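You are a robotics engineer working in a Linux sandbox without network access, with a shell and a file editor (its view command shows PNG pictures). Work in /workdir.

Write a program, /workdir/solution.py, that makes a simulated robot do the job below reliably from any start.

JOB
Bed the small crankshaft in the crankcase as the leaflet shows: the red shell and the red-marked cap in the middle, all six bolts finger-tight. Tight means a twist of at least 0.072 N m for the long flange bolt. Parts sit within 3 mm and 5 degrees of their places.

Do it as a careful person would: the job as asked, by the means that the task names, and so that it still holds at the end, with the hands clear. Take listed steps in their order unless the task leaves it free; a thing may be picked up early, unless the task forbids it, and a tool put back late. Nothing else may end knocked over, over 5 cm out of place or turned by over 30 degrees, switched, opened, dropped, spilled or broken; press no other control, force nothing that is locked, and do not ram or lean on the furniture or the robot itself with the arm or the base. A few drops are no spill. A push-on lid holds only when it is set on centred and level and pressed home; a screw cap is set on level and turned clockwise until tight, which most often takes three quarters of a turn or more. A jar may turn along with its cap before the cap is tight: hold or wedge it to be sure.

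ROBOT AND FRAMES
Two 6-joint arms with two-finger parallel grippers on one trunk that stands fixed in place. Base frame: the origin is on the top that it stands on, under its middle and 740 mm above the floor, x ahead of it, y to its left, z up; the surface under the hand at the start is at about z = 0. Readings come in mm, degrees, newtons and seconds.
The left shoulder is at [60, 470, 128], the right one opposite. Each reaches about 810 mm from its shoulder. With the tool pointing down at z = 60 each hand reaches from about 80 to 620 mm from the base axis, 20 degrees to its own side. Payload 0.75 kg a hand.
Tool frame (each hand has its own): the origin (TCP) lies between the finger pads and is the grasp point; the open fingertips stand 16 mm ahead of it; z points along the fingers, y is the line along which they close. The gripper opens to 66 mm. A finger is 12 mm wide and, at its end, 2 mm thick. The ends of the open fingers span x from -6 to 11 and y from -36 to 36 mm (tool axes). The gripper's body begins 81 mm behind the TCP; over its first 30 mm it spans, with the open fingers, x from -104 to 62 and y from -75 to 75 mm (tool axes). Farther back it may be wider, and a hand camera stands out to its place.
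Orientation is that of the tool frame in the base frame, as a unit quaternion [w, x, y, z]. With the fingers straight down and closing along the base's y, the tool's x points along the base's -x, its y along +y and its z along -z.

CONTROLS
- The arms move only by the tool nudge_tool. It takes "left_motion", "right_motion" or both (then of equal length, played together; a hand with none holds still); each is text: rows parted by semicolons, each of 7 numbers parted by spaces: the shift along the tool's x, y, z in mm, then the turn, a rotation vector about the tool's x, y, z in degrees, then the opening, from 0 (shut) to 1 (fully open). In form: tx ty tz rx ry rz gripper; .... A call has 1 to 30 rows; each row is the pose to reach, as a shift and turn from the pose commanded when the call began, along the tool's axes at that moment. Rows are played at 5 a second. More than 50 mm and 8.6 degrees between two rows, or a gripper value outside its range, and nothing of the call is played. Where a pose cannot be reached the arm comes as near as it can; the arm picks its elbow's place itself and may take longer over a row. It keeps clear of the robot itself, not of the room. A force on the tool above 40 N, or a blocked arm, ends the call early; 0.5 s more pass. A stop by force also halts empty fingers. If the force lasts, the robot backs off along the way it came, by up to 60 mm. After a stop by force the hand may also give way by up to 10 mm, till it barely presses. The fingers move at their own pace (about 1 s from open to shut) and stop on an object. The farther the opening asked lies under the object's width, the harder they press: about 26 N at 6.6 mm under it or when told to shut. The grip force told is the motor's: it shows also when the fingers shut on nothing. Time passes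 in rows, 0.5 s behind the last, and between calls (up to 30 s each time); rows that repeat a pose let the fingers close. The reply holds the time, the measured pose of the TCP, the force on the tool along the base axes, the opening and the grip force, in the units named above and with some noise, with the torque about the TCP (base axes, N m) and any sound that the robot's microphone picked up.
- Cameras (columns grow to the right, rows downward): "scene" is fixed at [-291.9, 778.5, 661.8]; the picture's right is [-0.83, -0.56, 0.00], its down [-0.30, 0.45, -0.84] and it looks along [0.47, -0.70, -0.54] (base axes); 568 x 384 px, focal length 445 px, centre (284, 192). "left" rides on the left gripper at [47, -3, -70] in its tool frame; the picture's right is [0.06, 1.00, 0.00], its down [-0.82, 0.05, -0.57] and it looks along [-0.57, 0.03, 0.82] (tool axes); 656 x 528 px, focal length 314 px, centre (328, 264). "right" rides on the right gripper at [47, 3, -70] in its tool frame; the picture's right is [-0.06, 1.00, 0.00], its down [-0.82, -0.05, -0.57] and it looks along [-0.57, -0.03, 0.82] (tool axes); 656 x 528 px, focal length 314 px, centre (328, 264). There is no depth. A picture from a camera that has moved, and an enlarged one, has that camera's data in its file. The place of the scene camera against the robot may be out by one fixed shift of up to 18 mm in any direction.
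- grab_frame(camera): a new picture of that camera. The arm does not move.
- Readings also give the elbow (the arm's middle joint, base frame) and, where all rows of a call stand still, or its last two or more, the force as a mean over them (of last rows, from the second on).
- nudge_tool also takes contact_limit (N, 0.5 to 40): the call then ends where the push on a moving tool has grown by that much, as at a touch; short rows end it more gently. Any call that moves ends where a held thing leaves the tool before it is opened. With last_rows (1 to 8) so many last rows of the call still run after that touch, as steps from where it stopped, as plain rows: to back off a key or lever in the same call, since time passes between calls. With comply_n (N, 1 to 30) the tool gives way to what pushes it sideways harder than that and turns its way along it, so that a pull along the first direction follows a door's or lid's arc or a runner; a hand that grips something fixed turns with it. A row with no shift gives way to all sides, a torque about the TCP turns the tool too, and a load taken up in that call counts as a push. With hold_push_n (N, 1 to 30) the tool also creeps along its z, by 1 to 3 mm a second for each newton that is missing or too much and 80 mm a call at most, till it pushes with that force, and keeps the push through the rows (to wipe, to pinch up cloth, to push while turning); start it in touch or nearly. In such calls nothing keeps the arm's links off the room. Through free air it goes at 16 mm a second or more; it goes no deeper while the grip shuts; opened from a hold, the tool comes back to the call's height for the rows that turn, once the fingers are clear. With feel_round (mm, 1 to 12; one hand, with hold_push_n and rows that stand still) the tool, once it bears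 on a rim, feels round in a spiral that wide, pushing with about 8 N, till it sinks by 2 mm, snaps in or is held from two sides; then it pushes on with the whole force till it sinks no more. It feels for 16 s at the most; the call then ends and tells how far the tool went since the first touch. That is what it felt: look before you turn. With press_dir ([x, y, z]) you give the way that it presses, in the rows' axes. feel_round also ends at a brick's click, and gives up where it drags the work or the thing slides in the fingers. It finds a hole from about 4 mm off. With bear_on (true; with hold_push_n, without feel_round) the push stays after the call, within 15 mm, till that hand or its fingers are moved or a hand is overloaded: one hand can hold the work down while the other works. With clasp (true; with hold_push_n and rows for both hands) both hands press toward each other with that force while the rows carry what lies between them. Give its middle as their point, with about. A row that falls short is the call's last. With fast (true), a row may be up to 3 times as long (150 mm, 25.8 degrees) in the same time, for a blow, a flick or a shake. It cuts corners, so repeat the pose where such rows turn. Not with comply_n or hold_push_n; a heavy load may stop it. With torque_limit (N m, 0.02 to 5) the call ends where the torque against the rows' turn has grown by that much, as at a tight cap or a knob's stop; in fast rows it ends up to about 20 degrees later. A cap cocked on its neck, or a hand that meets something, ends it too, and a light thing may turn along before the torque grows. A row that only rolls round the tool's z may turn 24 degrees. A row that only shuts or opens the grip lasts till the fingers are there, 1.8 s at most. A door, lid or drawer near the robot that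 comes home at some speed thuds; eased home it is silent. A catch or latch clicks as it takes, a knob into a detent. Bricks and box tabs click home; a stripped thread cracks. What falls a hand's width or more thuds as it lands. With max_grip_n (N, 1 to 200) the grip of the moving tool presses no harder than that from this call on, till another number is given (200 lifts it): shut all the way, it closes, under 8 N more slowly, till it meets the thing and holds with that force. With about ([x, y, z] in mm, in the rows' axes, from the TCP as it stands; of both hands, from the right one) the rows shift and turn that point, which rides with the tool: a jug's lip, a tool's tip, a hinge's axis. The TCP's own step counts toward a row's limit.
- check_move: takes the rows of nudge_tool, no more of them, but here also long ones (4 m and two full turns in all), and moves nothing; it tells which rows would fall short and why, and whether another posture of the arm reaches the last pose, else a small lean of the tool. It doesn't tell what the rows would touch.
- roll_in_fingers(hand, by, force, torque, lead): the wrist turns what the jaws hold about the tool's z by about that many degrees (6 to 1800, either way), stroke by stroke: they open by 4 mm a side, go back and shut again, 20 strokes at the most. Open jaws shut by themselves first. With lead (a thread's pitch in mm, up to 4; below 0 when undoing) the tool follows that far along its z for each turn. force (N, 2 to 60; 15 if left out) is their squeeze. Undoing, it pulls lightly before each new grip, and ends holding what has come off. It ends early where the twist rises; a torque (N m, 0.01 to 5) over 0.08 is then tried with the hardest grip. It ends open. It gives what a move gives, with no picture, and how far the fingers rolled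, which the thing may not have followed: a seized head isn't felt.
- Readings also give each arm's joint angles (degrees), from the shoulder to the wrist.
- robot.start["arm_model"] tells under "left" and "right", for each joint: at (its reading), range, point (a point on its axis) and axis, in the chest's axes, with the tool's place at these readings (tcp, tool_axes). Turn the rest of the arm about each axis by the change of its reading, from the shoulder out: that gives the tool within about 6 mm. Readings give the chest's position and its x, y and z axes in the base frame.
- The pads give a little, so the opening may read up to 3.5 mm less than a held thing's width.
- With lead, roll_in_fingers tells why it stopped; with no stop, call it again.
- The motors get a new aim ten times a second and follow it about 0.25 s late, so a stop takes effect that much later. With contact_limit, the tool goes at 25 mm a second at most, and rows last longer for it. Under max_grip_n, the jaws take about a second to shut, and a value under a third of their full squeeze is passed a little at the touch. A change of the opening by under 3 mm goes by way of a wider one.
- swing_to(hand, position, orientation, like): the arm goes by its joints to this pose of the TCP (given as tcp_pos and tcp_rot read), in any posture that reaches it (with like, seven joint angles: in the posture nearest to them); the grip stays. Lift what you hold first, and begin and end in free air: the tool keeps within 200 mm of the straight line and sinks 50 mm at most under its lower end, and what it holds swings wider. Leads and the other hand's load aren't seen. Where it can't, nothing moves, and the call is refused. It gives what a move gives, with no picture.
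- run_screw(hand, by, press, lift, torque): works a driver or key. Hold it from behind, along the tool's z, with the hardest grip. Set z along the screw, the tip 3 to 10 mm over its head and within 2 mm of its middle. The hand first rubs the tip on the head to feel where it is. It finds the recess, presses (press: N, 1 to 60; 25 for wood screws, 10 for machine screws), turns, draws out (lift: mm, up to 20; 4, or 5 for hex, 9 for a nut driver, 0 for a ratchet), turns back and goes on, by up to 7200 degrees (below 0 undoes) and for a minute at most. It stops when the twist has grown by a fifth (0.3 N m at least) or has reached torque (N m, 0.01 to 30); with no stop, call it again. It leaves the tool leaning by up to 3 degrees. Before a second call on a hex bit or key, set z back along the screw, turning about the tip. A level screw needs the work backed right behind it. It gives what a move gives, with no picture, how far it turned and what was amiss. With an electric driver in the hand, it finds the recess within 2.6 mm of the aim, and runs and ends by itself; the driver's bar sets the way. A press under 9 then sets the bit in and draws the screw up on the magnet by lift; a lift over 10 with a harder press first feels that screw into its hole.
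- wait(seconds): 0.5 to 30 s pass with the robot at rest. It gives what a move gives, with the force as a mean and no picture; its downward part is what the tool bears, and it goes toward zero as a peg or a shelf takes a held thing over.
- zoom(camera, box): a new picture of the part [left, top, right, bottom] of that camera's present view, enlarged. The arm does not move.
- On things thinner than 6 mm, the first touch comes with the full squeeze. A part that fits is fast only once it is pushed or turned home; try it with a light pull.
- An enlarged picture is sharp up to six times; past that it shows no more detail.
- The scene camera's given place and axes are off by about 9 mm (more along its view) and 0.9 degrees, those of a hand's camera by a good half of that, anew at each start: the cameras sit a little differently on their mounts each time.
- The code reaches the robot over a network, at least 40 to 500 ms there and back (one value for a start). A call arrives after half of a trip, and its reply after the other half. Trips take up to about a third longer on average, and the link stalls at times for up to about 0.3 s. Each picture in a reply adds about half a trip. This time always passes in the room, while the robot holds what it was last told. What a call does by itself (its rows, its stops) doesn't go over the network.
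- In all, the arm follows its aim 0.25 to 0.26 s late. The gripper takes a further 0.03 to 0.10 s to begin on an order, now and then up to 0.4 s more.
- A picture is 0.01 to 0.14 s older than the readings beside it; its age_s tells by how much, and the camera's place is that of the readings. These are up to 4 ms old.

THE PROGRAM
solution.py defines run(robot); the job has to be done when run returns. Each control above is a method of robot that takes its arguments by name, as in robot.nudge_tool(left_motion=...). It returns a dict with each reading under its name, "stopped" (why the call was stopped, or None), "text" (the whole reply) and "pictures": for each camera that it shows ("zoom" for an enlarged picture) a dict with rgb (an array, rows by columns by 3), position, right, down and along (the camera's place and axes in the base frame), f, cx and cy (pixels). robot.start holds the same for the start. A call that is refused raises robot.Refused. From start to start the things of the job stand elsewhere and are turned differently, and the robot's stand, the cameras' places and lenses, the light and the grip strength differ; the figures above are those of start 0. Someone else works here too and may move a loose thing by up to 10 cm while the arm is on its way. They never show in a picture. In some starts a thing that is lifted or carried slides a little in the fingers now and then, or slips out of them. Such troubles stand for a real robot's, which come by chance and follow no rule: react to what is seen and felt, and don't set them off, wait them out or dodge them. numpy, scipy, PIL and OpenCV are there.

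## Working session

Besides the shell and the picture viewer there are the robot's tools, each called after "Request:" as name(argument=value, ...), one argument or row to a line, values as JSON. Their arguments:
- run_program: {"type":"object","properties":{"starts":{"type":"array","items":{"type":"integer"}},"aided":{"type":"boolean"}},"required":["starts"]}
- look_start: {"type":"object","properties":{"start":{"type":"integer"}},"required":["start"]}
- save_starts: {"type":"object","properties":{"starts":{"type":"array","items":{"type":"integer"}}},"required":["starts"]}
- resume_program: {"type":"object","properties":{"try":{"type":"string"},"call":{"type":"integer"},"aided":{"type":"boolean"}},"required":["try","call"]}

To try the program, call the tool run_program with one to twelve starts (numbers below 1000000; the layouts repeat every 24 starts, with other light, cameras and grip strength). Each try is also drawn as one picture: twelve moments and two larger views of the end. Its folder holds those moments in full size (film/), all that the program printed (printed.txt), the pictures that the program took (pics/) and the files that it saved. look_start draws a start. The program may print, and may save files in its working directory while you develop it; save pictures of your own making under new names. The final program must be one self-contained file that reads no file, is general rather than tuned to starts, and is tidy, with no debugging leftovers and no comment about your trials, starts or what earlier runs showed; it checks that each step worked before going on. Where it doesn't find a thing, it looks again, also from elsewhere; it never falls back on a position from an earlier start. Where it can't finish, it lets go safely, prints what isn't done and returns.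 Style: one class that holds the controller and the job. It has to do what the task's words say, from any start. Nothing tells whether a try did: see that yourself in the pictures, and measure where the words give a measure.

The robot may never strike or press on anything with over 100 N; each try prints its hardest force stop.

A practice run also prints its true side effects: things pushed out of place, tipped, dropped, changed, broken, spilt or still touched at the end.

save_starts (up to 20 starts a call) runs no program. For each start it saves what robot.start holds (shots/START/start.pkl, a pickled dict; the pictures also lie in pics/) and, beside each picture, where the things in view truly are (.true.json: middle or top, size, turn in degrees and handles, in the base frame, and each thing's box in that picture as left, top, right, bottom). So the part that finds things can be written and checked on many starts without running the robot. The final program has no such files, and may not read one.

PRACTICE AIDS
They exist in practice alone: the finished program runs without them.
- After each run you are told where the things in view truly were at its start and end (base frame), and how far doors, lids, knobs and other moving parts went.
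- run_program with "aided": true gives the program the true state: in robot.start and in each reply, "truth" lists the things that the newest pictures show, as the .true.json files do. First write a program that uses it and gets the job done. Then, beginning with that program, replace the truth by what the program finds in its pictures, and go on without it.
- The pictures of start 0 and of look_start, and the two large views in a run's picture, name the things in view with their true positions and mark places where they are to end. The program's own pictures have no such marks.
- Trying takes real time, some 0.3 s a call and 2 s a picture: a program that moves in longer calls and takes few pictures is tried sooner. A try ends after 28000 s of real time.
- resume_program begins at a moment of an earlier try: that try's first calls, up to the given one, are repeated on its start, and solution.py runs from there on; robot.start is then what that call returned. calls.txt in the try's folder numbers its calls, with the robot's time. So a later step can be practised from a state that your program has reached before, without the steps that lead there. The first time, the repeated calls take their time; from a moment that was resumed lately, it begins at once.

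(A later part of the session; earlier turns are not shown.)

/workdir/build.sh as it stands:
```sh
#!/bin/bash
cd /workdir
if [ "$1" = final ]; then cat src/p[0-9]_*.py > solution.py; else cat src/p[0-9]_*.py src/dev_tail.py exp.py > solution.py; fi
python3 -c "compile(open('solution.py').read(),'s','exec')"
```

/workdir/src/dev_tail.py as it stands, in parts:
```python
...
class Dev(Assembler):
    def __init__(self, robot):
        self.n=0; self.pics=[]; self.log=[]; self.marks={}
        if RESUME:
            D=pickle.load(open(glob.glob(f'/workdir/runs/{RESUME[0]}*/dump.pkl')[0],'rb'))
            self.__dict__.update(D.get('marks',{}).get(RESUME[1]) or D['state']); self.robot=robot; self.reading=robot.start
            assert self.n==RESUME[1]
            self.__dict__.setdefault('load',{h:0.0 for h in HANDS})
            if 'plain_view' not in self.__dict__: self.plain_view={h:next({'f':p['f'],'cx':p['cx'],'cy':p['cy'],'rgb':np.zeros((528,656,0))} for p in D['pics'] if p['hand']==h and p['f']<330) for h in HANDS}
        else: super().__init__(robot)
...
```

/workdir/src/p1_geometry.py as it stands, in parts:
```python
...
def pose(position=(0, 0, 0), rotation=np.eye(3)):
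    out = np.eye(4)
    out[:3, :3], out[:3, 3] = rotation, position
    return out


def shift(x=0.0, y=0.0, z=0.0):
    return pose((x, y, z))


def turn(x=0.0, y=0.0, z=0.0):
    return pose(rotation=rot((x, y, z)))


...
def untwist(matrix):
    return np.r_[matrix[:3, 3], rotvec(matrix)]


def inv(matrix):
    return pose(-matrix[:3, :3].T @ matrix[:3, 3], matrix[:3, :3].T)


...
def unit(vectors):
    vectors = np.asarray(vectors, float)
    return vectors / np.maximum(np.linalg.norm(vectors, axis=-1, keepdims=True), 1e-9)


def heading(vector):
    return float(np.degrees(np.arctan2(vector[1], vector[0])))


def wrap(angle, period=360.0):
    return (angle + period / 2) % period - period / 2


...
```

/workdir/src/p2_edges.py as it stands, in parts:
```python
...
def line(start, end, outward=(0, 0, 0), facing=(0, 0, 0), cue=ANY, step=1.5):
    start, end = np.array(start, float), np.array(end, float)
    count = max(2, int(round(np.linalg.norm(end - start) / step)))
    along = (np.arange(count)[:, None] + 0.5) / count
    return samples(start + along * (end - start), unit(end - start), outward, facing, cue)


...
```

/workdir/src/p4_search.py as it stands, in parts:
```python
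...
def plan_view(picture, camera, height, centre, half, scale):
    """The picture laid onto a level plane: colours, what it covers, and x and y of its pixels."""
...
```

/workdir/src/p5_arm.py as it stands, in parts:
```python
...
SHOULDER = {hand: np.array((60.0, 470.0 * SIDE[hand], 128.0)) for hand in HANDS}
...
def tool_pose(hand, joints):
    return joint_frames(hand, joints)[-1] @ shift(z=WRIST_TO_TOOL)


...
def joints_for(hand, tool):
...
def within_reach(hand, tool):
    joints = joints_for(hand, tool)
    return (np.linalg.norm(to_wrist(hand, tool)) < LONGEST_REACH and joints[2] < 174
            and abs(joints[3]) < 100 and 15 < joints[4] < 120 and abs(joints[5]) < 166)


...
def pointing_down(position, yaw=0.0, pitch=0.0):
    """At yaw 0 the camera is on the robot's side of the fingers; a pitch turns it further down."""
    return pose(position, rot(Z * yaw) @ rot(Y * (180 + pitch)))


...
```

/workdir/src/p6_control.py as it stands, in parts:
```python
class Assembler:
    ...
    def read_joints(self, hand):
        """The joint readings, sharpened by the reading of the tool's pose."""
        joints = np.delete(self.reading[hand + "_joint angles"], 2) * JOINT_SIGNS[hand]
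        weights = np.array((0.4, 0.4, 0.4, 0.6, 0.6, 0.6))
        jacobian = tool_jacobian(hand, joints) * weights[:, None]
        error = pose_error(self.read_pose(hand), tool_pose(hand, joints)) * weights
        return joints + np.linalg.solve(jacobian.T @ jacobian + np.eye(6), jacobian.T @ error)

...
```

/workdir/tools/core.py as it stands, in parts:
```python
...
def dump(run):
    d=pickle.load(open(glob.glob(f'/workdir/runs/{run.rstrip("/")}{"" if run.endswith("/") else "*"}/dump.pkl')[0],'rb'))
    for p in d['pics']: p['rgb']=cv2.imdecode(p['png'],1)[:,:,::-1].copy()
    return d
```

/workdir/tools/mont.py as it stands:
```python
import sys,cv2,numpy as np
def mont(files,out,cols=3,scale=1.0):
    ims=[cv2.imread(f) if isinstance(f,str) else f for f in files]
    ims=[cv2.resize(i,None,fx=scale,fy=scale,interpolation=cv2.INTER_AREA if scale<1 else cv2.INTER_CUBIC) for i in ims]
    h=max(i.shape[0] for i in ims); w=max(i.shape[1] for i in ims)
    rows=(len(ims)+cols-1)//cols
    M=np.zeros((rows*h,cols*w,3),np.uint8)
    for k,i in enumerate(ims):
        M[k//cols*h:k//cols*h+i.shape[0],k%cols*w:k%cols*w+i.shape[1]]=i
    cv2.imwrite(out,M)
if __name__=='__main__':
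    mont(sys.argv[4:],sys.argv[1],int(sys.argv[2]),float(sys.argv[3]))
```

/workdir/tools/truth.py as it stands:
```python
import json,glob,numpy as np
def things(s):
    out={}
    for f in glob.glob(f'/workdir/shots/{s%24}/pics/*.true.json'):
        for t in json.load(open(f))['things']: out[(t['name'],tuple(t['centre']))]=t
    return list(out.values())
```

```bash
cd /workdir && sed -i "s#glob.glob(f'/workdir/runs/{RESUME\[0\]}\*/dump.pkl')\[0\]#min(glob.glob(f'/workdir/runs/{RESUME[0]}*/dump.pkl'),key=len)#" src/dev_tail.py && cat > exp.py <<'E'
RESUME=('024_start18',99)
def experiment(d):
    for h,p,yaws in(('right',(115,-356,39.5),(-7,173)),('left',(30,118,28),(-29,151)),('left',(-3,120,28),(-40,140)),('right',(69,-89,64),(0,-60,60,120,180,-120)),('right',(4,-129,64),(0,-60,60,120,180,-120)),('left',(165,-90,70),(0,))):
        for yaw in yaws:
            T=pointing_down(p,yaw); rows=[untwist(inv(d.aim[h])@shift(z=z)@T) for z in(140,0)]
            r=d.robot.check_move(**{h+'_motion':'; '.join(' '.join(f'{v:.2f}' for v in(*s,1)) for s in rows)})
            print(h,p,yaw,within_reach(h,T),list(r.keys()) if yaw==-7 else '',r['stopped'],'|',r['text'][:330].replace('\n',' / '))
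E
./build.sh
```

```text
(no output)
```

Request:
resume_program(
  try="024_start18",
  call=99,
)

```text
start 18: the program ran to its end; ended at 167 s after 19 calls; force stops 0; side effects: none; picture: runs/025_start18/film.png
truly, at the start (base frame, mm): small crankshaft middle [201.0, 326.0, 42.0], turned -105.0 degrees; copper bearing shell middle [-8.0, 265.0, 21.0], turned -84.0 degrees; narrow main cap middle [322.0, -266.0, 14.0], turned -119.0 degrees; red bearing shell middle [3.0, 161.0, 21.0], turned -84.0 degrees; wide main cap middle [181.0, -228.0, 14.0], turned -107.0 degrees; copper bearing shell middle [-2.0, 213.0, 21.0], turned -84.0 degrees; narrow main cap middle [115.0, -356.0, 14.0], turned -97.0 degrees; long flange bolt middle [13.0, -197.0, 29.0], turned -59.0 degrees; long flange bolt middle [52.0, -173.0, 29.0], turned -59.0 degrees; long flange bolt middle [36.0, -236.0, 29.0], turned -59.0 degrees; long flange bolt middle [76.0, -213.0, 29.0], turned -59.0 degrees; long flange bolt middle [60.0, -276.0, 29.0], turned -59.0 degrees; long flange bolt middle [99.0, -252.0, 29.0], turned -59.0 degrees; grey bench bin middle [590.0, 450.0, 38.0], turned -94.0 degrees; crankshaft holder middle [199.0, 317.0, 19.0], turned -105.0 degrees; leaflet middle [405.0, 85.0, 133.0], turned -99.0 degrees
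truly, at the end (base frame, mm): small crankshaft middle [201.0, 326.0, 42.0], turned -105.0 degrees; copper bearing shell middle [-8.0, 265.0, 21.0], turned -84.0 degrees; narrow main cap middle [322.0, -266.0, 14.0], turned -119.0 degrees; red bearing shell middle [3.0, 161.0, 21.0], turned -84.0 degrees; wide main cap middle [181.0, -228.0, 14.0], turned -107.0 degrees; copper bearing shell middle [-2.0, 213.0, 21.0], turned -84.0 degrees; narrow main cap middle [115.0, -356.0, 14.0], turned -97.0 degrees; long flange bolt middle [13.0, -197.0, 29.0], turned -59.0 degrees; long flange bolt middle [52.0, -173.0, 29.0], turned -59.0 degrees; long flange bolt middle [36.0, -236.0, 29.0], turned -59.0 degrees; long flange bolt middle [76.0, -213.0, 29.0], turned -59.0 degrees; long flange bolt middle [60.0, -276.0, 29.0], turned -59.0 degrees; long flange bolt middle [99.0, -252.0, 29.0], turned -59.0 degrees; crankshaft holder middle [199.0, 317.0, 19.0], turned -105.0 degrees; long bolt holder middle [56.0, -225.0, 15.0], turned -59.0 degrees; shell holder middle [-2.0, 213.0, 12.0], turned -84.0 degrees
 (115, -356, 39.5) -7 True ['stopped', 'text', 'right hand would fall short', 'pictures'] None | right hand would fall short: row 2 (row 2: the arm would meet the robot's body; short by 63.0 mm and 0.0 degrees; no clear posture reaches the last pose from here)
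right (115, -356, 39.5) 173 True  None | right hand would fall short: row 2 (row 2: the arm would meet the robot's body; short by 63.0 mm and 0.0 degrees; no clear posture reaches the last pose from here)
left (30, 118, 28) -29 True  None | every row is in reach
left (30, 118, 28) 151 True  None | left hand would fall short: row 1, 2 (row 1: joint 6 at its end (1 is at the shoulder); short by 89.0 mm and 62.0 degrees; another posture of the arm reaches the last pose)
left (-3, 120, 28) -40 True  None | every row is in reach
left (-3, 120, 28) 140 True  None | left hand would fall short: row 1, 2 (row 1: joint 6 at its end (1 is at the shoulder); short by 93.0 mm and 56.0 degrees; another posture of the arm reaches the last pose)
right (69, -89, 64) 0 True  None | every row is in reach
right (69, -89, 64) -60 True  None | every row is in reach
right (69, -89, 64) 60 True  None | every row is in reach
right (69, -89, 64) 120 True  None | every row is in reach
right (69, -89, 64) 180 True  None | right hand would fall short: row 1, 2 (row 1: joint 6 at its end (1 is at the shoulder); short by 108.0 mm and 84.0 degrees; another posture of the arm reaches the last pose)
right (69, -89, 64) -120 True  None | right hand would fall short: row 1, 2 (row 1: joint 6 at its end (1 is at the shoulder); short by 55.0 mm and 29.0 degrees; another posture of the arm reaches the last pose)
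right (4, -129, 64) 0 True  None | every row is in reach
right (4, -129, 64) -60 True  None | every row is in reach
right (4, -129, 64) 60 True  None | every row is in reach
right (4, -129, 64) 120 True  None | every row is in reach
right (4, -129, 64) 180 True  None | right hand would fall short: row 1, 2 (row 1: joint 6 at its end (1 is at the shoulder); short by 115.0 mm and 90.0 degrees; another posture of the arm reaches the last pose)
right (4, -129, 64) -120 True  None | right hand would fall short: row 1, 2 (row 1: joint 6 at its end (1 is at the shoulder); short by 69.0 mm and 36.0 degrees; another posture of the arm reaches the last pose)
left (165, -90, 70) 0 True  None | left hand would fall short: row 1, 2 (row 1: the arm is stretched; short by 35.0 mm and 0.0 degrees; another posture of the arm reaches the last pose)
```

```bash
cd /workdir && cat > exp.py <<'E'
RESUME=('024_start18',99)
sys.path.insert(0,'/workdir/tools')
from truth import things
def experiment(d):
    def ok(h,T):
        q0=d.read_joints(h); q1=joints_for(h,T); mid=tool_pose(h,(q0+q1)/2); mid[2,3]=max(mid[2,3],200)
        rows=[untwist(inv(d.aim[h])@P) for P in(mid,shift(z=100)@T,T)]
        t=d.robot.check_move(**{h+'_motion':'; '.join(' '.join(f'{v:.2f}' for v in(*s,.5)) for s in rows)})['text']
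        return 'every row' in t
    for s in range(24):
        for t in things(s):
            n=t['name']; c=np.array(t['centre'],float)
            if 'holder' in n or n in('leaflet','grey bench bin'): continue
            h='left' if c[1]>0 else 'right'; v=c[:2]-SHOULDER[h][:2]; r=np.linalg.norm(v)
            if r>(215 if 'bolt' not in n else 175): continue
            z=28 if 'shell' in n else 68 if 'crank' in n else 64 if 'bolt' in n else 39.5; yaw=wrap(t['yaw']+90,180)
            m=[k for k in(-20,0,15,30) if ok(h,pointing_down((*(c[:2]-k*v/r),z),yaw))]
            if 30 not in m: print(s,n[:10],c[:2],'r',round(r),'rel yaw',round(wrap(yaw-heading(v),180)),'margin',max(m,default=None))
    h='right'; G=pointing_down((115,-356,23.5),-7)
    for ax in('x','y'):
        print(ax,[(a,[k for k in(0,15) if ok(h,shift(-.43*k,-.9*k)@G@turn(**{ax:a})@shift(z=-16))]) for a in(-50,-40,-30,-20,-10,10,20,30,40,50)])
E
./build.sh
```

```text
(no output)
```

Request:
resume_program(
  try="024_start18",
  call=99,
)

```text
start 18: the program ran to its end; ended at 187 s after 248 calls; force stops 0; side effects: none; picture: runs/026_start18/film.png
truly, at the start (base frame, mm): small crankshaft middle [201.0, 326.0, 42.0], turned -105.0 degrees; copper bearing shell middle [-8.0, 265.0, 21.0], turned -84.0 degrees; narrow main cap middle [322.0, -266.0, 14.0], turned -119.0 degrees; red bearing shell middle [3.0, 161.0, 21.0], turned -84.0 degrees; wide main cap middle [181.0, -228.0, 14.0], turned -107.0 degrees; copper bearing shell middle [-2.0, 213.0, 21.0], turned -84.0 degrees; narrow main cap middle [115.0, -356.0, 14.0], turned -97.0 degrees; long flange bolt middle [13.0, -197.0, 29.0], turned -59.0 degrees; long flange bolt middle [52.0, -173.0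, 29.0], turned -59.0 degrees; long flange bolt middle [36.0, -236.0, 29.0], turned -59.0 degrees; long flange bolt middle [76.0, -213.0, 29.0], turned -59.0 degrees; long flange bolt middle [60.0, -276.0, 29.0], turned -59.0 degrees; long flange bolt middle [99.0, -252.0, 29.0], turned -59.0 degrees; grey bench bin middle [590.0, 450.0, 38.0], turned -94.0 degrees; crankshaft holder middle [199.0, 317.0, 19.0], turned -105.0 degrees; leaflet middle [405.0, 85.0, 133.0], turned -99.0 degrees
truly, at the end (base frame, mm): small crankshaft middle [201.0, 326.0, 42.0], turned -105.0 degrees; copper bearing shell middle [-8.0, 265.0, 21.0], turned -84.0 degrees; narrow main cap middle [322.0, -266.0, 14.0], turned -119.0 degrees; red bearing shell middle [3.0, 161.0, 21.0], turned -84.0 degrees; wide main cap middle [181.0, -228.0, 14.0], turned -107.0 degrees; copper bearing shell middle [-2.0, 213.0, 21.0], turned -84.0 degrees; narrow main cap middle [115.0, -356.0, 14.0], turned -97.0 degrees; long flange bolt middle [13.0, -197.0, 29.0], turned -59.0 degrees; long flange bolt middle [52.0, -173.0, 29.0], turned -59.0 degrees; long flange bolt middle [36.0, -236.0, 29.0], turned -59.0 degrees; long flange bolt middle [76.0, -213.0, 29.0], turned -59.0 degrees; long flange bolt middle [60.0, -276.0, 29.0], turned -59.0 degrees; long flange bolt middle [99.0, -252.0, 29.0], turned -59.0 degrees; crankshaft holder middle [199.0, 317.0, 19.0], turned -105.0 degrees; long bolt holder middle [56.0, -225.0, 15.0], turned -59.0 degrees; shell holder middle [-2.0, 213.0, 12.0], turned -84.0 degrees
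0 copper bea [ 51. 317.] r 153 rel yaw -51 margin None
0 copper bea [ 82. 274.] r 197 rel yaw -60 margin 15
0 long flang [  82. -299.] r 172 rel yaw -76 margin 0
4 copper bea [ 61. 310.] r 160 rel yaw 60 margin -20
4 copper bea [ 35. 265.] r 207 rel yaw 67 margin 15
4 long flang [  94. -344.] r 131 rel yaw -50 margin None
4 long flang [ 135. -324.] r 164 rel yaw -38 margin 0
5 long flang [  18. -309.] r 166 rel yaw 50 margin 0
6 long flang [  45. -305.] r 166 rel yaw 64 margin -20
7 copper bea [ 20. 312.] r 163 rel yaw -69 margin -20
8 copper bea [ -3. 327.] r 156 rel yaw -30 margin -20
8 copper bea [ 28. 285.] r 188 rel yaw -44 margin 0
9 copper bea [125. 335.] r 150 rel yaw 62 margin None
10 copper bea [-10. 325.] r 161 rel yaw -44 margin -20
10 copper bea [  8. 276.] r 201 rel yaw -55 margin 15
11 narrow mai [ 37. 295.] r 177 rel yaw -73 margin 0
12 small cran [185. 332.] r 186 rel yaw 51 margin 15
12 narrow mai [ 141. -292.] r 196 rel yaw -55 margin 15
12 long flang [  19. -329.] r 147 rel yaw 75 margin None
12 long flang [  65. -328.] r 142 rel yaw -87 margin None
13 copper bea [ 16. 281.] r 194 rel yaw -86 margin 15
14 copper bea [113. 354.] r 128 rel yaw 36 margin None
14 long flang [  17. -310.] r 166 rel yaw 86 margin -20
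14 long flang [  62. -301.] r 169 rel yaw -78 margin 0
18 narrow mai [ 115. -356.] r 127 rel yaw -71 margin None
19 copper bea [117. 353.] r 130 rel yaw 48 margin None
19 copper bea [103. 303.] r 172 rel yaw 60 margin 0
19 narrow mai [ 116. -286.] r 192 rel yaw 90 margin 15
20 long flang [  48. -306.] r 164 rel yaw -67 margin -20
21 copper bea [  6. 285.] r 193 rel yaw -77 margin 15
21 narrow mai [ 201. -391.] r 162 rel yaw -41 margin -20
22 copper bea [ 50. 278.] r 192 rel yaw 74 margin 15
23 copper bea [ 52. 329.] r 141 rel yaw -88 margin None
23 copper bea [ 51. 277.] r 193 rel yaw -88 margin 15
23 long flang [  65. -300.] r 170 rel yaw 55 margin 0
x [(-50, []), (-40, []), (-30, []), (-20, []), (-10, []), (10, []), (20, []), (30, []), (40, []), (50, [])]
y [(-50, []), (-40, []), (-30, []), (-20, []), (-10, []), (10, []), (20, []), (30, []), (40, []), (50, [])]
```

```bash
cd /workdir
cat > exp.py <<'E'
RESUME=('024_start18',99)
def experiment(d):
    h='right'
    def chk(T,g=.3):
        q0=d.read_joints(h); q1=joints_for(h,T); mid=tool_pose(h,(q0+q1)/2); mid[2,3]=max(mid[2,3],200)
        far=pose(60*unit((T[:3,3]-SHOULDER[h])*(1,1,0)))@T
        rows=[untwist(inv(d.aim[h])@P) for P in(mid,shift(z=60)@far,far,T)]
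        return d.robot.check_move(**{h+'_motion':'; '.join(' '.join(f'{v:.2f}' for v in(*s,g)) for s in rows)})['text']
    def at(r,az,z,rel,lean):
        return pose(SHOULDER[h]*(1,1,0))@turn(z=az)@shift(r,0,z)@turn(y=lean)@pointing_down((0,0,0),rel)
    def rmin(az,z,rel,lean,g=.3):
        lo,hi=40,232
        if 'every row' not in chk(at(hi,az,z,rel,lean),g): return 999
        while hi-lo>4:
            m=(lo+hi)/2
            if 'every row' in chk(at(m,az,z,rel,lean),g): hi=m
            else: lo=m
        return int(hi)
    print('z',[(z,rmin(90,z,90,0)) for z in(28,40,64,85,100,140,200)])
    print('az',[(az,rmin(az,28,0,0),rmin(az,64,0,0)) for az in(20,45,65,90,115,135)])
    print('rel',[(rel,rmin(90,28,rel,0),rmin(90,64,rel,0)) for rel in(0,45,90,135,160,-45,-70)])
    print('grip',[(g,rmin(90,28,90,0,g)) for g in(0,1)])
    for rel in(0,90):
        for z in(28,64): print('lean rel',rel,'z',z,[(l,rmin(90,z,rel,l)) for l in(20,-10,-20,-30,-40,-50)])
    print(chk(at(130,90,28,90,-30))); print(chk(at(130,90,28,90,0)))
E
./build.sh
```

```text
(no output)
```

Request:
resume_program(
  try="024_start18",
  call=99,
)

```text
start 18: the program ran to its end; ended at 190 s after 283 calls; force stops 0; side effects: none; picture: runs/027_start18/film.png
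truly, at the start (base frame, mm): small crankshaft middle [201.0, 326.0, 42.0], turned -105.0 degrees; copper bearing shell middle [-8.0, 265.0, 21.0], turned -84.0 degrees; narrow main cap middle [322.0, -266.0, 14.0], turned -119.0 degrees; red bearing shell middle [3.0, 161.0, 21.0], turned -84.0 degrees; wide main cap middle [181.0, -228.0, 14.0], turned -107.0 degrees; copper bearing shell middle [-2.0, 213.0, 21.0], turned -84.0 degrees; narrow main cap middle [115.0, -356.0, 14.0], turned -97.0 degrees; long flange bolt middle [13.0, -197.0, 29.0], turned -59.0 degrees; long flange bolt middle [52.0, -173.0, 29.0], turned -59.0 degrees; long flange bolt middle [36.0, -236.0, 29.0], turned -59.0 degrees; long flange bolt middle [76.0, -213.0, 29.0], turned -59.0 degrees; long flange bolt middle [60.0, -276.0, 29.0], turned -59.0 degrees; long flange bolt middle [99.0, -252.0, 29.0], turned -59.0 degrees; grey bench bin middle [590.0, 450.0, 38.0], turned -94.0 degrees; crankshaft holder middle [199.0, 317.0, 19.0], turned -105.0 degrees; leaflet middle [405.0, 85.0, 133.0], turned -99.0 degrees
truly, at the end (base frame, mm): small crankshaft middle [201.0, 326.0, 42.0], turned -105.0 degrees; copper bearing shell middle [-8.0, 265.0, 21.0], turned -84.0 degrees; narrow main cap middle [322.0, -266.0, 14.0], turned -119.0 degrees; red bearing shell middle [3.0, 161.0, 21.0], turned -84.0 degrees; wide main cap middle [181.0, -228.0, 14.0], turned -107.0 degrees; copper bearing shell middle [-2.0, 213.0, 21.0], turned -84.0 degrees; narrow main cap middle [115.0, -356.0, 14.0], turned -97.0 degrees; long flange bolt middle [13.0, -197.0, 29.0], turned -59.0 degrees; long flange bolt middle [52.0, -173.0, 29.0], turned -59.0 degrees; long flange bolt middle [36.0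, -236.0, 29.0], turned -59.0 degrees; long flange bolt middle [76.0, -213.0, 29.0], turned -59.0 degrees; long flange bolt middle [60.0, -276.0, 29.0], turned -59.0 degrees; long flange bolt middle [99.0, -252.0, 29.0], turned -59.0 degrees; crankshaft holder middle [199.0, 317.0, 19.0], turned -105.0 degrees; long bolt holder middle [56.0, -225.0, 15.0], turned -59.0 degrees; shell holder middle [-2.0, 213.0, 12.0], turned -84.0 degrees
z [(28, 999), (40, 999), (64, 999), (85, 999), (100, 999), (140, 999), (200, 999)]
az [(20, 136, 127), (45, 136, 124), (65, 136, 124), (90, 133, 124), (115, 130, 121), (135, 181, 166)]
rel [(0, 133, 124), (45, 172, 160), (90, 999, 999), (135, 999, 999), (160, 999, 999), (-45, 160, 145), (-70, 175, 163)]
grip [(0, 999), (1, 999)]
lean rel 0 z 28 [(20, 118), (-10, 169), (-20, 196), (-30, 205), (-40, 211), (-50, 999)]
lean rel 0 z 64 [(20, 124), (-10, 127), (-20, 133), (-30, 157), (-40, 208), (-50, 214)]
lean rel 90 z 28 [(20, 999), (-10, 999), (-20, 211), (-30, 226), (-40, 232), (-50, 999)]
lean rel 90 z 64 [(20, 999), (-10, 999), (-20, 181), (-30, 193), (-40, 229), (-50, 999)]
right hand would fall short: row 3, 4 (row 3: the arm would meet the robot's body; short by 43.0 mm and 0.0 degrees; no clear posture reaches the last pose from here)
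right hand would fall short: row 2, 3, 4 (row 2: joint 6 at its end (1 is at the shoulder); short by 40.0 mm and 88.0 degrees; no clear posture reaches the last pose from here)
```

```bash
cd /workdir && cat > exp.py <<'E'
RESUME=('024_start18',99)
def experiment(d):
    h='right'
    def chk(T,g=.3):
        far=pose(40*unit((T[:3,3]-SHOULDER[h])*(1,1,0)))@T
        rows=[untwist(inv(d.aim[h])@P) for P in(shift(z=60)@far,far,T)]
        return d.robot.check_move(**{h+'_motion':'; '.join(' '.join(f'{v:.2f}' for v in(*s,g)) for s in rows)})['text']
    def at(r,az,z,rel,lean):
        return pose(SHOULDER[h]*(1,1,0))@turn(z=az)@shift(r,0,z)@turn(y=lean)@pointing_down((0,0,0),rel)
    def rmin(az,z,rel,lean,g=.3):
        lo,hi=40,232
        while hi-lo>4:
            m=(lo+hi)/2; t=chk(at(m,az,z,rel,lean),g)
            if 'every row' in t: hi=m
            else: lo=m; why=t
        return int(hi) if 'body' in why else (int(hi),why.split(': ')[2][:9])
    print('z',[(z,rmin(80,z,-90,0),rmin(80,z,0,0)) for z in(28,40,64,85,100,140,200)])
    print('grip',[(g,rmin(80,28,-90,0,g)) for g in(0,1)])
    for rel in(0,-30,-60,-90,-120,-150):
        for z in(28,40,64): print('rel',rel,'z',z,[(l,rmin(80,z,rel,l)) for l in(0,10,20,30,40,50)])
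E
./build.sh
```

```text
(no output)
```

Request:
resume_program(
  try="024_start18",
  call=99,
)

```text
start 18: the program ran to its end; ended at 172 s after 78 calls; force stops 0; side effects: none; picture: runs/028_start18/film.png
truly, at the start (base frame, mm): small crankshaft middle [201.0, 326.0, 42.0], turned -105.0 degrees; copper bearing shell middle [-8.0, 265.0, 21.0], turned -84.0 degrees; narrow main cap middle [322.0, -266.0, 14.0], turned -119.0 degrees; red bearing shell middle [3.0, 161.0, 21.0], turned -84.0 degrees; wide main cap middle [181.0, -228.0, 14.0], turned -107.0 degrees; copper bearing shell middle [-2.0, 213.0, 21.0], turned -84.0 degrees; narrow main cap middle [115.0, -356.0, 14.0], turned -97.0 degrees; long flange bolt middle [13.0, -197.0, 29.0], turned -59.0 degrees; long flange bolt middle [52.0, -173.0, 29.0], turned -59.0 degrees; long flange bolt middle [36.0, -236.0, 29.0], turned -59.0 degrees; long flange bolt middle [76.0, -213.0, 29.0], turned -59.0 degrees; long flange bolt middle [60.0, -276.0, 29.0], turned -59.0 degrees; long flange bolt middle [99.0, -252.0, 29.0], turned -59.0 degrees; grey bench bin middle [590.0, 450.0, 38.0], turned -94.0 degrees; crankshaft holder middle [199.0, 317.0, 19.0], turned -105.0 degrees; leaflet middle [405.0, 85.0, 133.0], turned -99.0 degrees
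truly, at the end (base frame, mm): small crankshaft middle [201.0, 326.0, 42.0], turned -105.0 degrees; copper bearing shell middle [-8.0, 265.0, 21.0], turned -84.0 degrees; narrow main cap middle [322.0, -266.0, 14.0], turned -119.0 degrees; red bearing shell middle [3.0, 161.0, 21.0], turned -84.0 degrees; wide main cap middle [181.0, -228.0, 14.0], turned -107.0 degrees; copper bearing shell middle [-2.0, 213.0, 21.0], turned -84.0 degrees; narrow main cap middle [115.0, -356.0, 14.0], turned -97.0 degrees; long flange bolt middle [13.0, -197.0, 29.0], turned -59.0 degrees; long flange bolt middle [52.0, -173.0, 29.0], turned -59.0 degrees; long flange bolt middle [36.0, -236.0, 29.0], turned -59.0 degrees; long flange bolt middle [76.0, -213.0, 29.0], turned -59.0 degrees; long flange bolt middle [60.0, -276.0, 29.0], turned -59.0 degrees; long flange bolt middle [99.0, -252.0, 29.0], turned -59.0 degrees; crankshaft holder middle [199.0, 317.0, 19.0], turned -105.0 degrees; long bolt holder middle [56.0, -225.0, 15.0], turned -59.0 degrees; shell holder middle [-2.0, 213.0, 12.0], turned -84.0 degrees
Traceback (most recent call last):
  File "solution.py", line 959, in run
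    try: experiment(d)
         ~~~~~~~~~~^^^
  File "solution.py", line 978, in experiment
    print('z',[(z,rmin(80,z,-90,0),rmin(80,z,0,0)) for z in(28,40,64,85,100,140,200)])
                  ~~~~^^^^^^^^^^^^
  File "solution.py", line 977, in rmin
    return int(hi) if 'body' in why else (int(hi),why.split(': ')[2][:9])
                                ^^^
UnboundLocalError: cannot access local variable 'why' where it is not associated with a value
```

```bash
cd /workdir && sed -i 's/        lo,hi=40,232$/        lo,hi=40,232; why="body"/' exp.py && ./build.sh
```

```text
(no output)
```

Request:
resume_program(
  try="024_start18",
  call=99,
)

```text
start 18: the program ran to its end; ended at 230 s after 744 calls; force stops 0; side effects: none; picture: runs/029_start18/film.png
truly, at the start (base frame, mm): small crankshaft middle [201.0, 326.0, 42.0], turned -105.0 degrees; copper bearing shell middle [-8.0, 265.0, 21.0], turned -84.0 degrees; narrow main cap middle [322.0, -266.0, 14.0], turned -119.0 degrees; red bearing shell middle [3.0, 161.0, 21.0], turned -84.0 degrees; wide main cap middle [181.0, -228.0, 14.0], turned -107.0 degrees; copper bearing shell middle [-2.0, 213.0, 21.0], turned -84.0 degrees; narrow main cap middle [115.0, -356.0, 14.0], turned -97.0 degrees; long flange bolt middle [13.0, -197.0, 29.0], turned -59.0 degrees; long flange bolt middle [52.0, -173.0, 29.0], turned -59.0 degrees; long flange bolt middle [36.0, -236.0, 29.0], turned -59.0 degrees; long flange bolt middle [76.0, -213.0, 29.0], turned -59.0 degrees; long flange bolt middle [60.0, -276.0, 29.0], turned -59.0 degrees; long flange bolt middle [99.0, -252.0, 29.0], turned -59.0 degrees; grey bench bin middle [590.0, 450.0, 38.0], turned -94.0 degrees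; crankshaft holder middle [199.0, 317.0, 19.0], turned -105.0 degrees; leaflet middle [405.0, 85.0, 133.0], turned -99.0 degrees
truly, at the end (base frame, mm): small crankshaft middle [201.0, 326.0, 42.0], turned -105.0 degrees; copper bearing shell middle [-8.0, 265.0, 21.0], turned -84.0 degrees; narrow main cap middle [322.0, -266.0, 14.0], turned -119.0 degrees; red bearing shell middle [3.0, 161.0, 21.0], turned -84.0 degrees; wide main cap middle [181.0, -228.0, 14.0], turned -107.0 degrees; copper bearing shell middle [-2.0, 213.0, 21.0], turned -84.0 degrees; narrow main cap middle [115.0, -356.0, 14.0], turned -97.0 degrees; long flange bolt middle [13.0, -197.0, 29.0], turned -59.0 degrees; long flange bolt middle [52.0, -173.0, 29.0], turned -59.0 degrees; long flange bolt middle [36.0, -236.0, 29.0], turned -59.0 degrees; long flange bolt middle [76.0, -213.0, 29.0], turned -59.0 degrees; long flange bolt middle [60.0, -276.0, 29.0], turned -59.0 degrees; long flange bolt middle [99.0, -252.0, 29.0], turned -59.0 degrees; crankshaft holder middle [199.0, 317.0, 19.0], turned -105.0 degrees; long bolt holder middle [56.0, -225.0, 15.0], turned -59.0 degrees; shell holder middle [-2.0, 213.0, 12.0], turned -84.0 degrees
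z [(28, 166, 133), (40, 166, 133), (64, 160, 121), (85, 148, 118), (100, 142, 115), (140, 76, 52), (200, 43, 43)]
grip [(0, 166), (1, 166)]
rel 0 z 28 [(0, 133), (10, 124), (20, 118), (30, 115), (40, 115), (50, 118)]
rel 0 z 40 [(0, 133), (10, 121), (20, 118), (30, 121), (40, 124), (50, 124)]
rel 0 z 64 [(0, 121), (10, 118), (20, 121), (30, 124), (40, 124), (50, 124)]
rel -30 z 28 [(0, 157), (10, 145), (20, 136), (30, 130), (40, 133), (50, 133)]
rel -30 z 40 [(0, 154), (10, 142), (20, 133), (30, 133), (40, 133), (50, 133)]
rel -30 z 64 [(0, 142), (10, 136), (20, 133), (30, 133), (40, 133), (50, 133)]
rel -60 z 28 [(0, 166), (10, 157), (20, 145), (30, 136), (40, 136), (50, 136)]
rel -60 z 40 [(0, 166), (10, 151), (20, 142), (30, 139), (40, 136), (50, 136)]
rel -60 z 64 [(0, 151), (10, 145), (20, 139), (30, 139), (40, 136), (50, 136)]
rel -90 z 28 [(0, 166), (10, 157), (20, 148), (30, 142), (40, 142), (50, 139)]
rel -90 z 40 [(0, 166), (10, 157), (20, 148), (30, 145), (40, 142), (50, 139)]
rel -90 z 64 [(0, 160), (10, 151), (20, 145), (30, 145), (40, 142), (50, 139)]
rel -120 z 28 [(0, 169), (10, 160), (20, 148), (30, 139), (40, 142), (50, 139)]
rel -120 z 40 [(0, 169), (10, 157), (20, 148), (30, 142), (40, 142), (50, 139)]
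rel -120 z 64 [(0, 160), (10, 151), (20, 145), (30, 142), (40, 142), (50, 139)]
rel -150 z 28 [(0, 157), (10, 148), (20, 139), (30, 130), (40, 130), (50, 133)]
rel -150 z 40 [(0, 157), (10, 145), (20, 136), (30, 133), (40, 133), (50, 133)]
rel -150 z 64 [(0, 145), (10, 139), (20, 133), (30, 133), (40, 133), (50, 133)]
```

```bash
cd /workdir
cat > /tmp/t.py <<'E'
import sys; sys.path.insert(0,'tools')
from core import *
D=dump('024_start13/'); C=D['state']['case']
P=[p for p in D['pics'] if p.get('tag')=='survey']
ims=[]
for p in (P[0],P[1],P[3]):
    col=plan_view(p,p['camera'],9,(130,C[1,3]),250,1.2)[0][:,:,::-1].astype(np.uint8).copy()
    for x in(-79.5,79.5): cv2.line(col,(int((C[0,3]+x-130+250)*1.2),0),(int((C[0,3]+x-130+250)*1.2),600),(0,0,255))
    for y in(-120,120): cv2.line(col,(0,int((y+250)*1.2)),(600,int((y+250)*1.2)),(0,0,255))
    cv2.circle(col,(int(120*1.2),int((250-C[1,3])*1.2)),int(55*1.2),(0,255,0))
    ims.append(col)
cv2.imwrite('view/a.png',np.hstack(ims))
E
rm -f view/a.png; python3 /tmp/t.py
```

```text
(no output)
```

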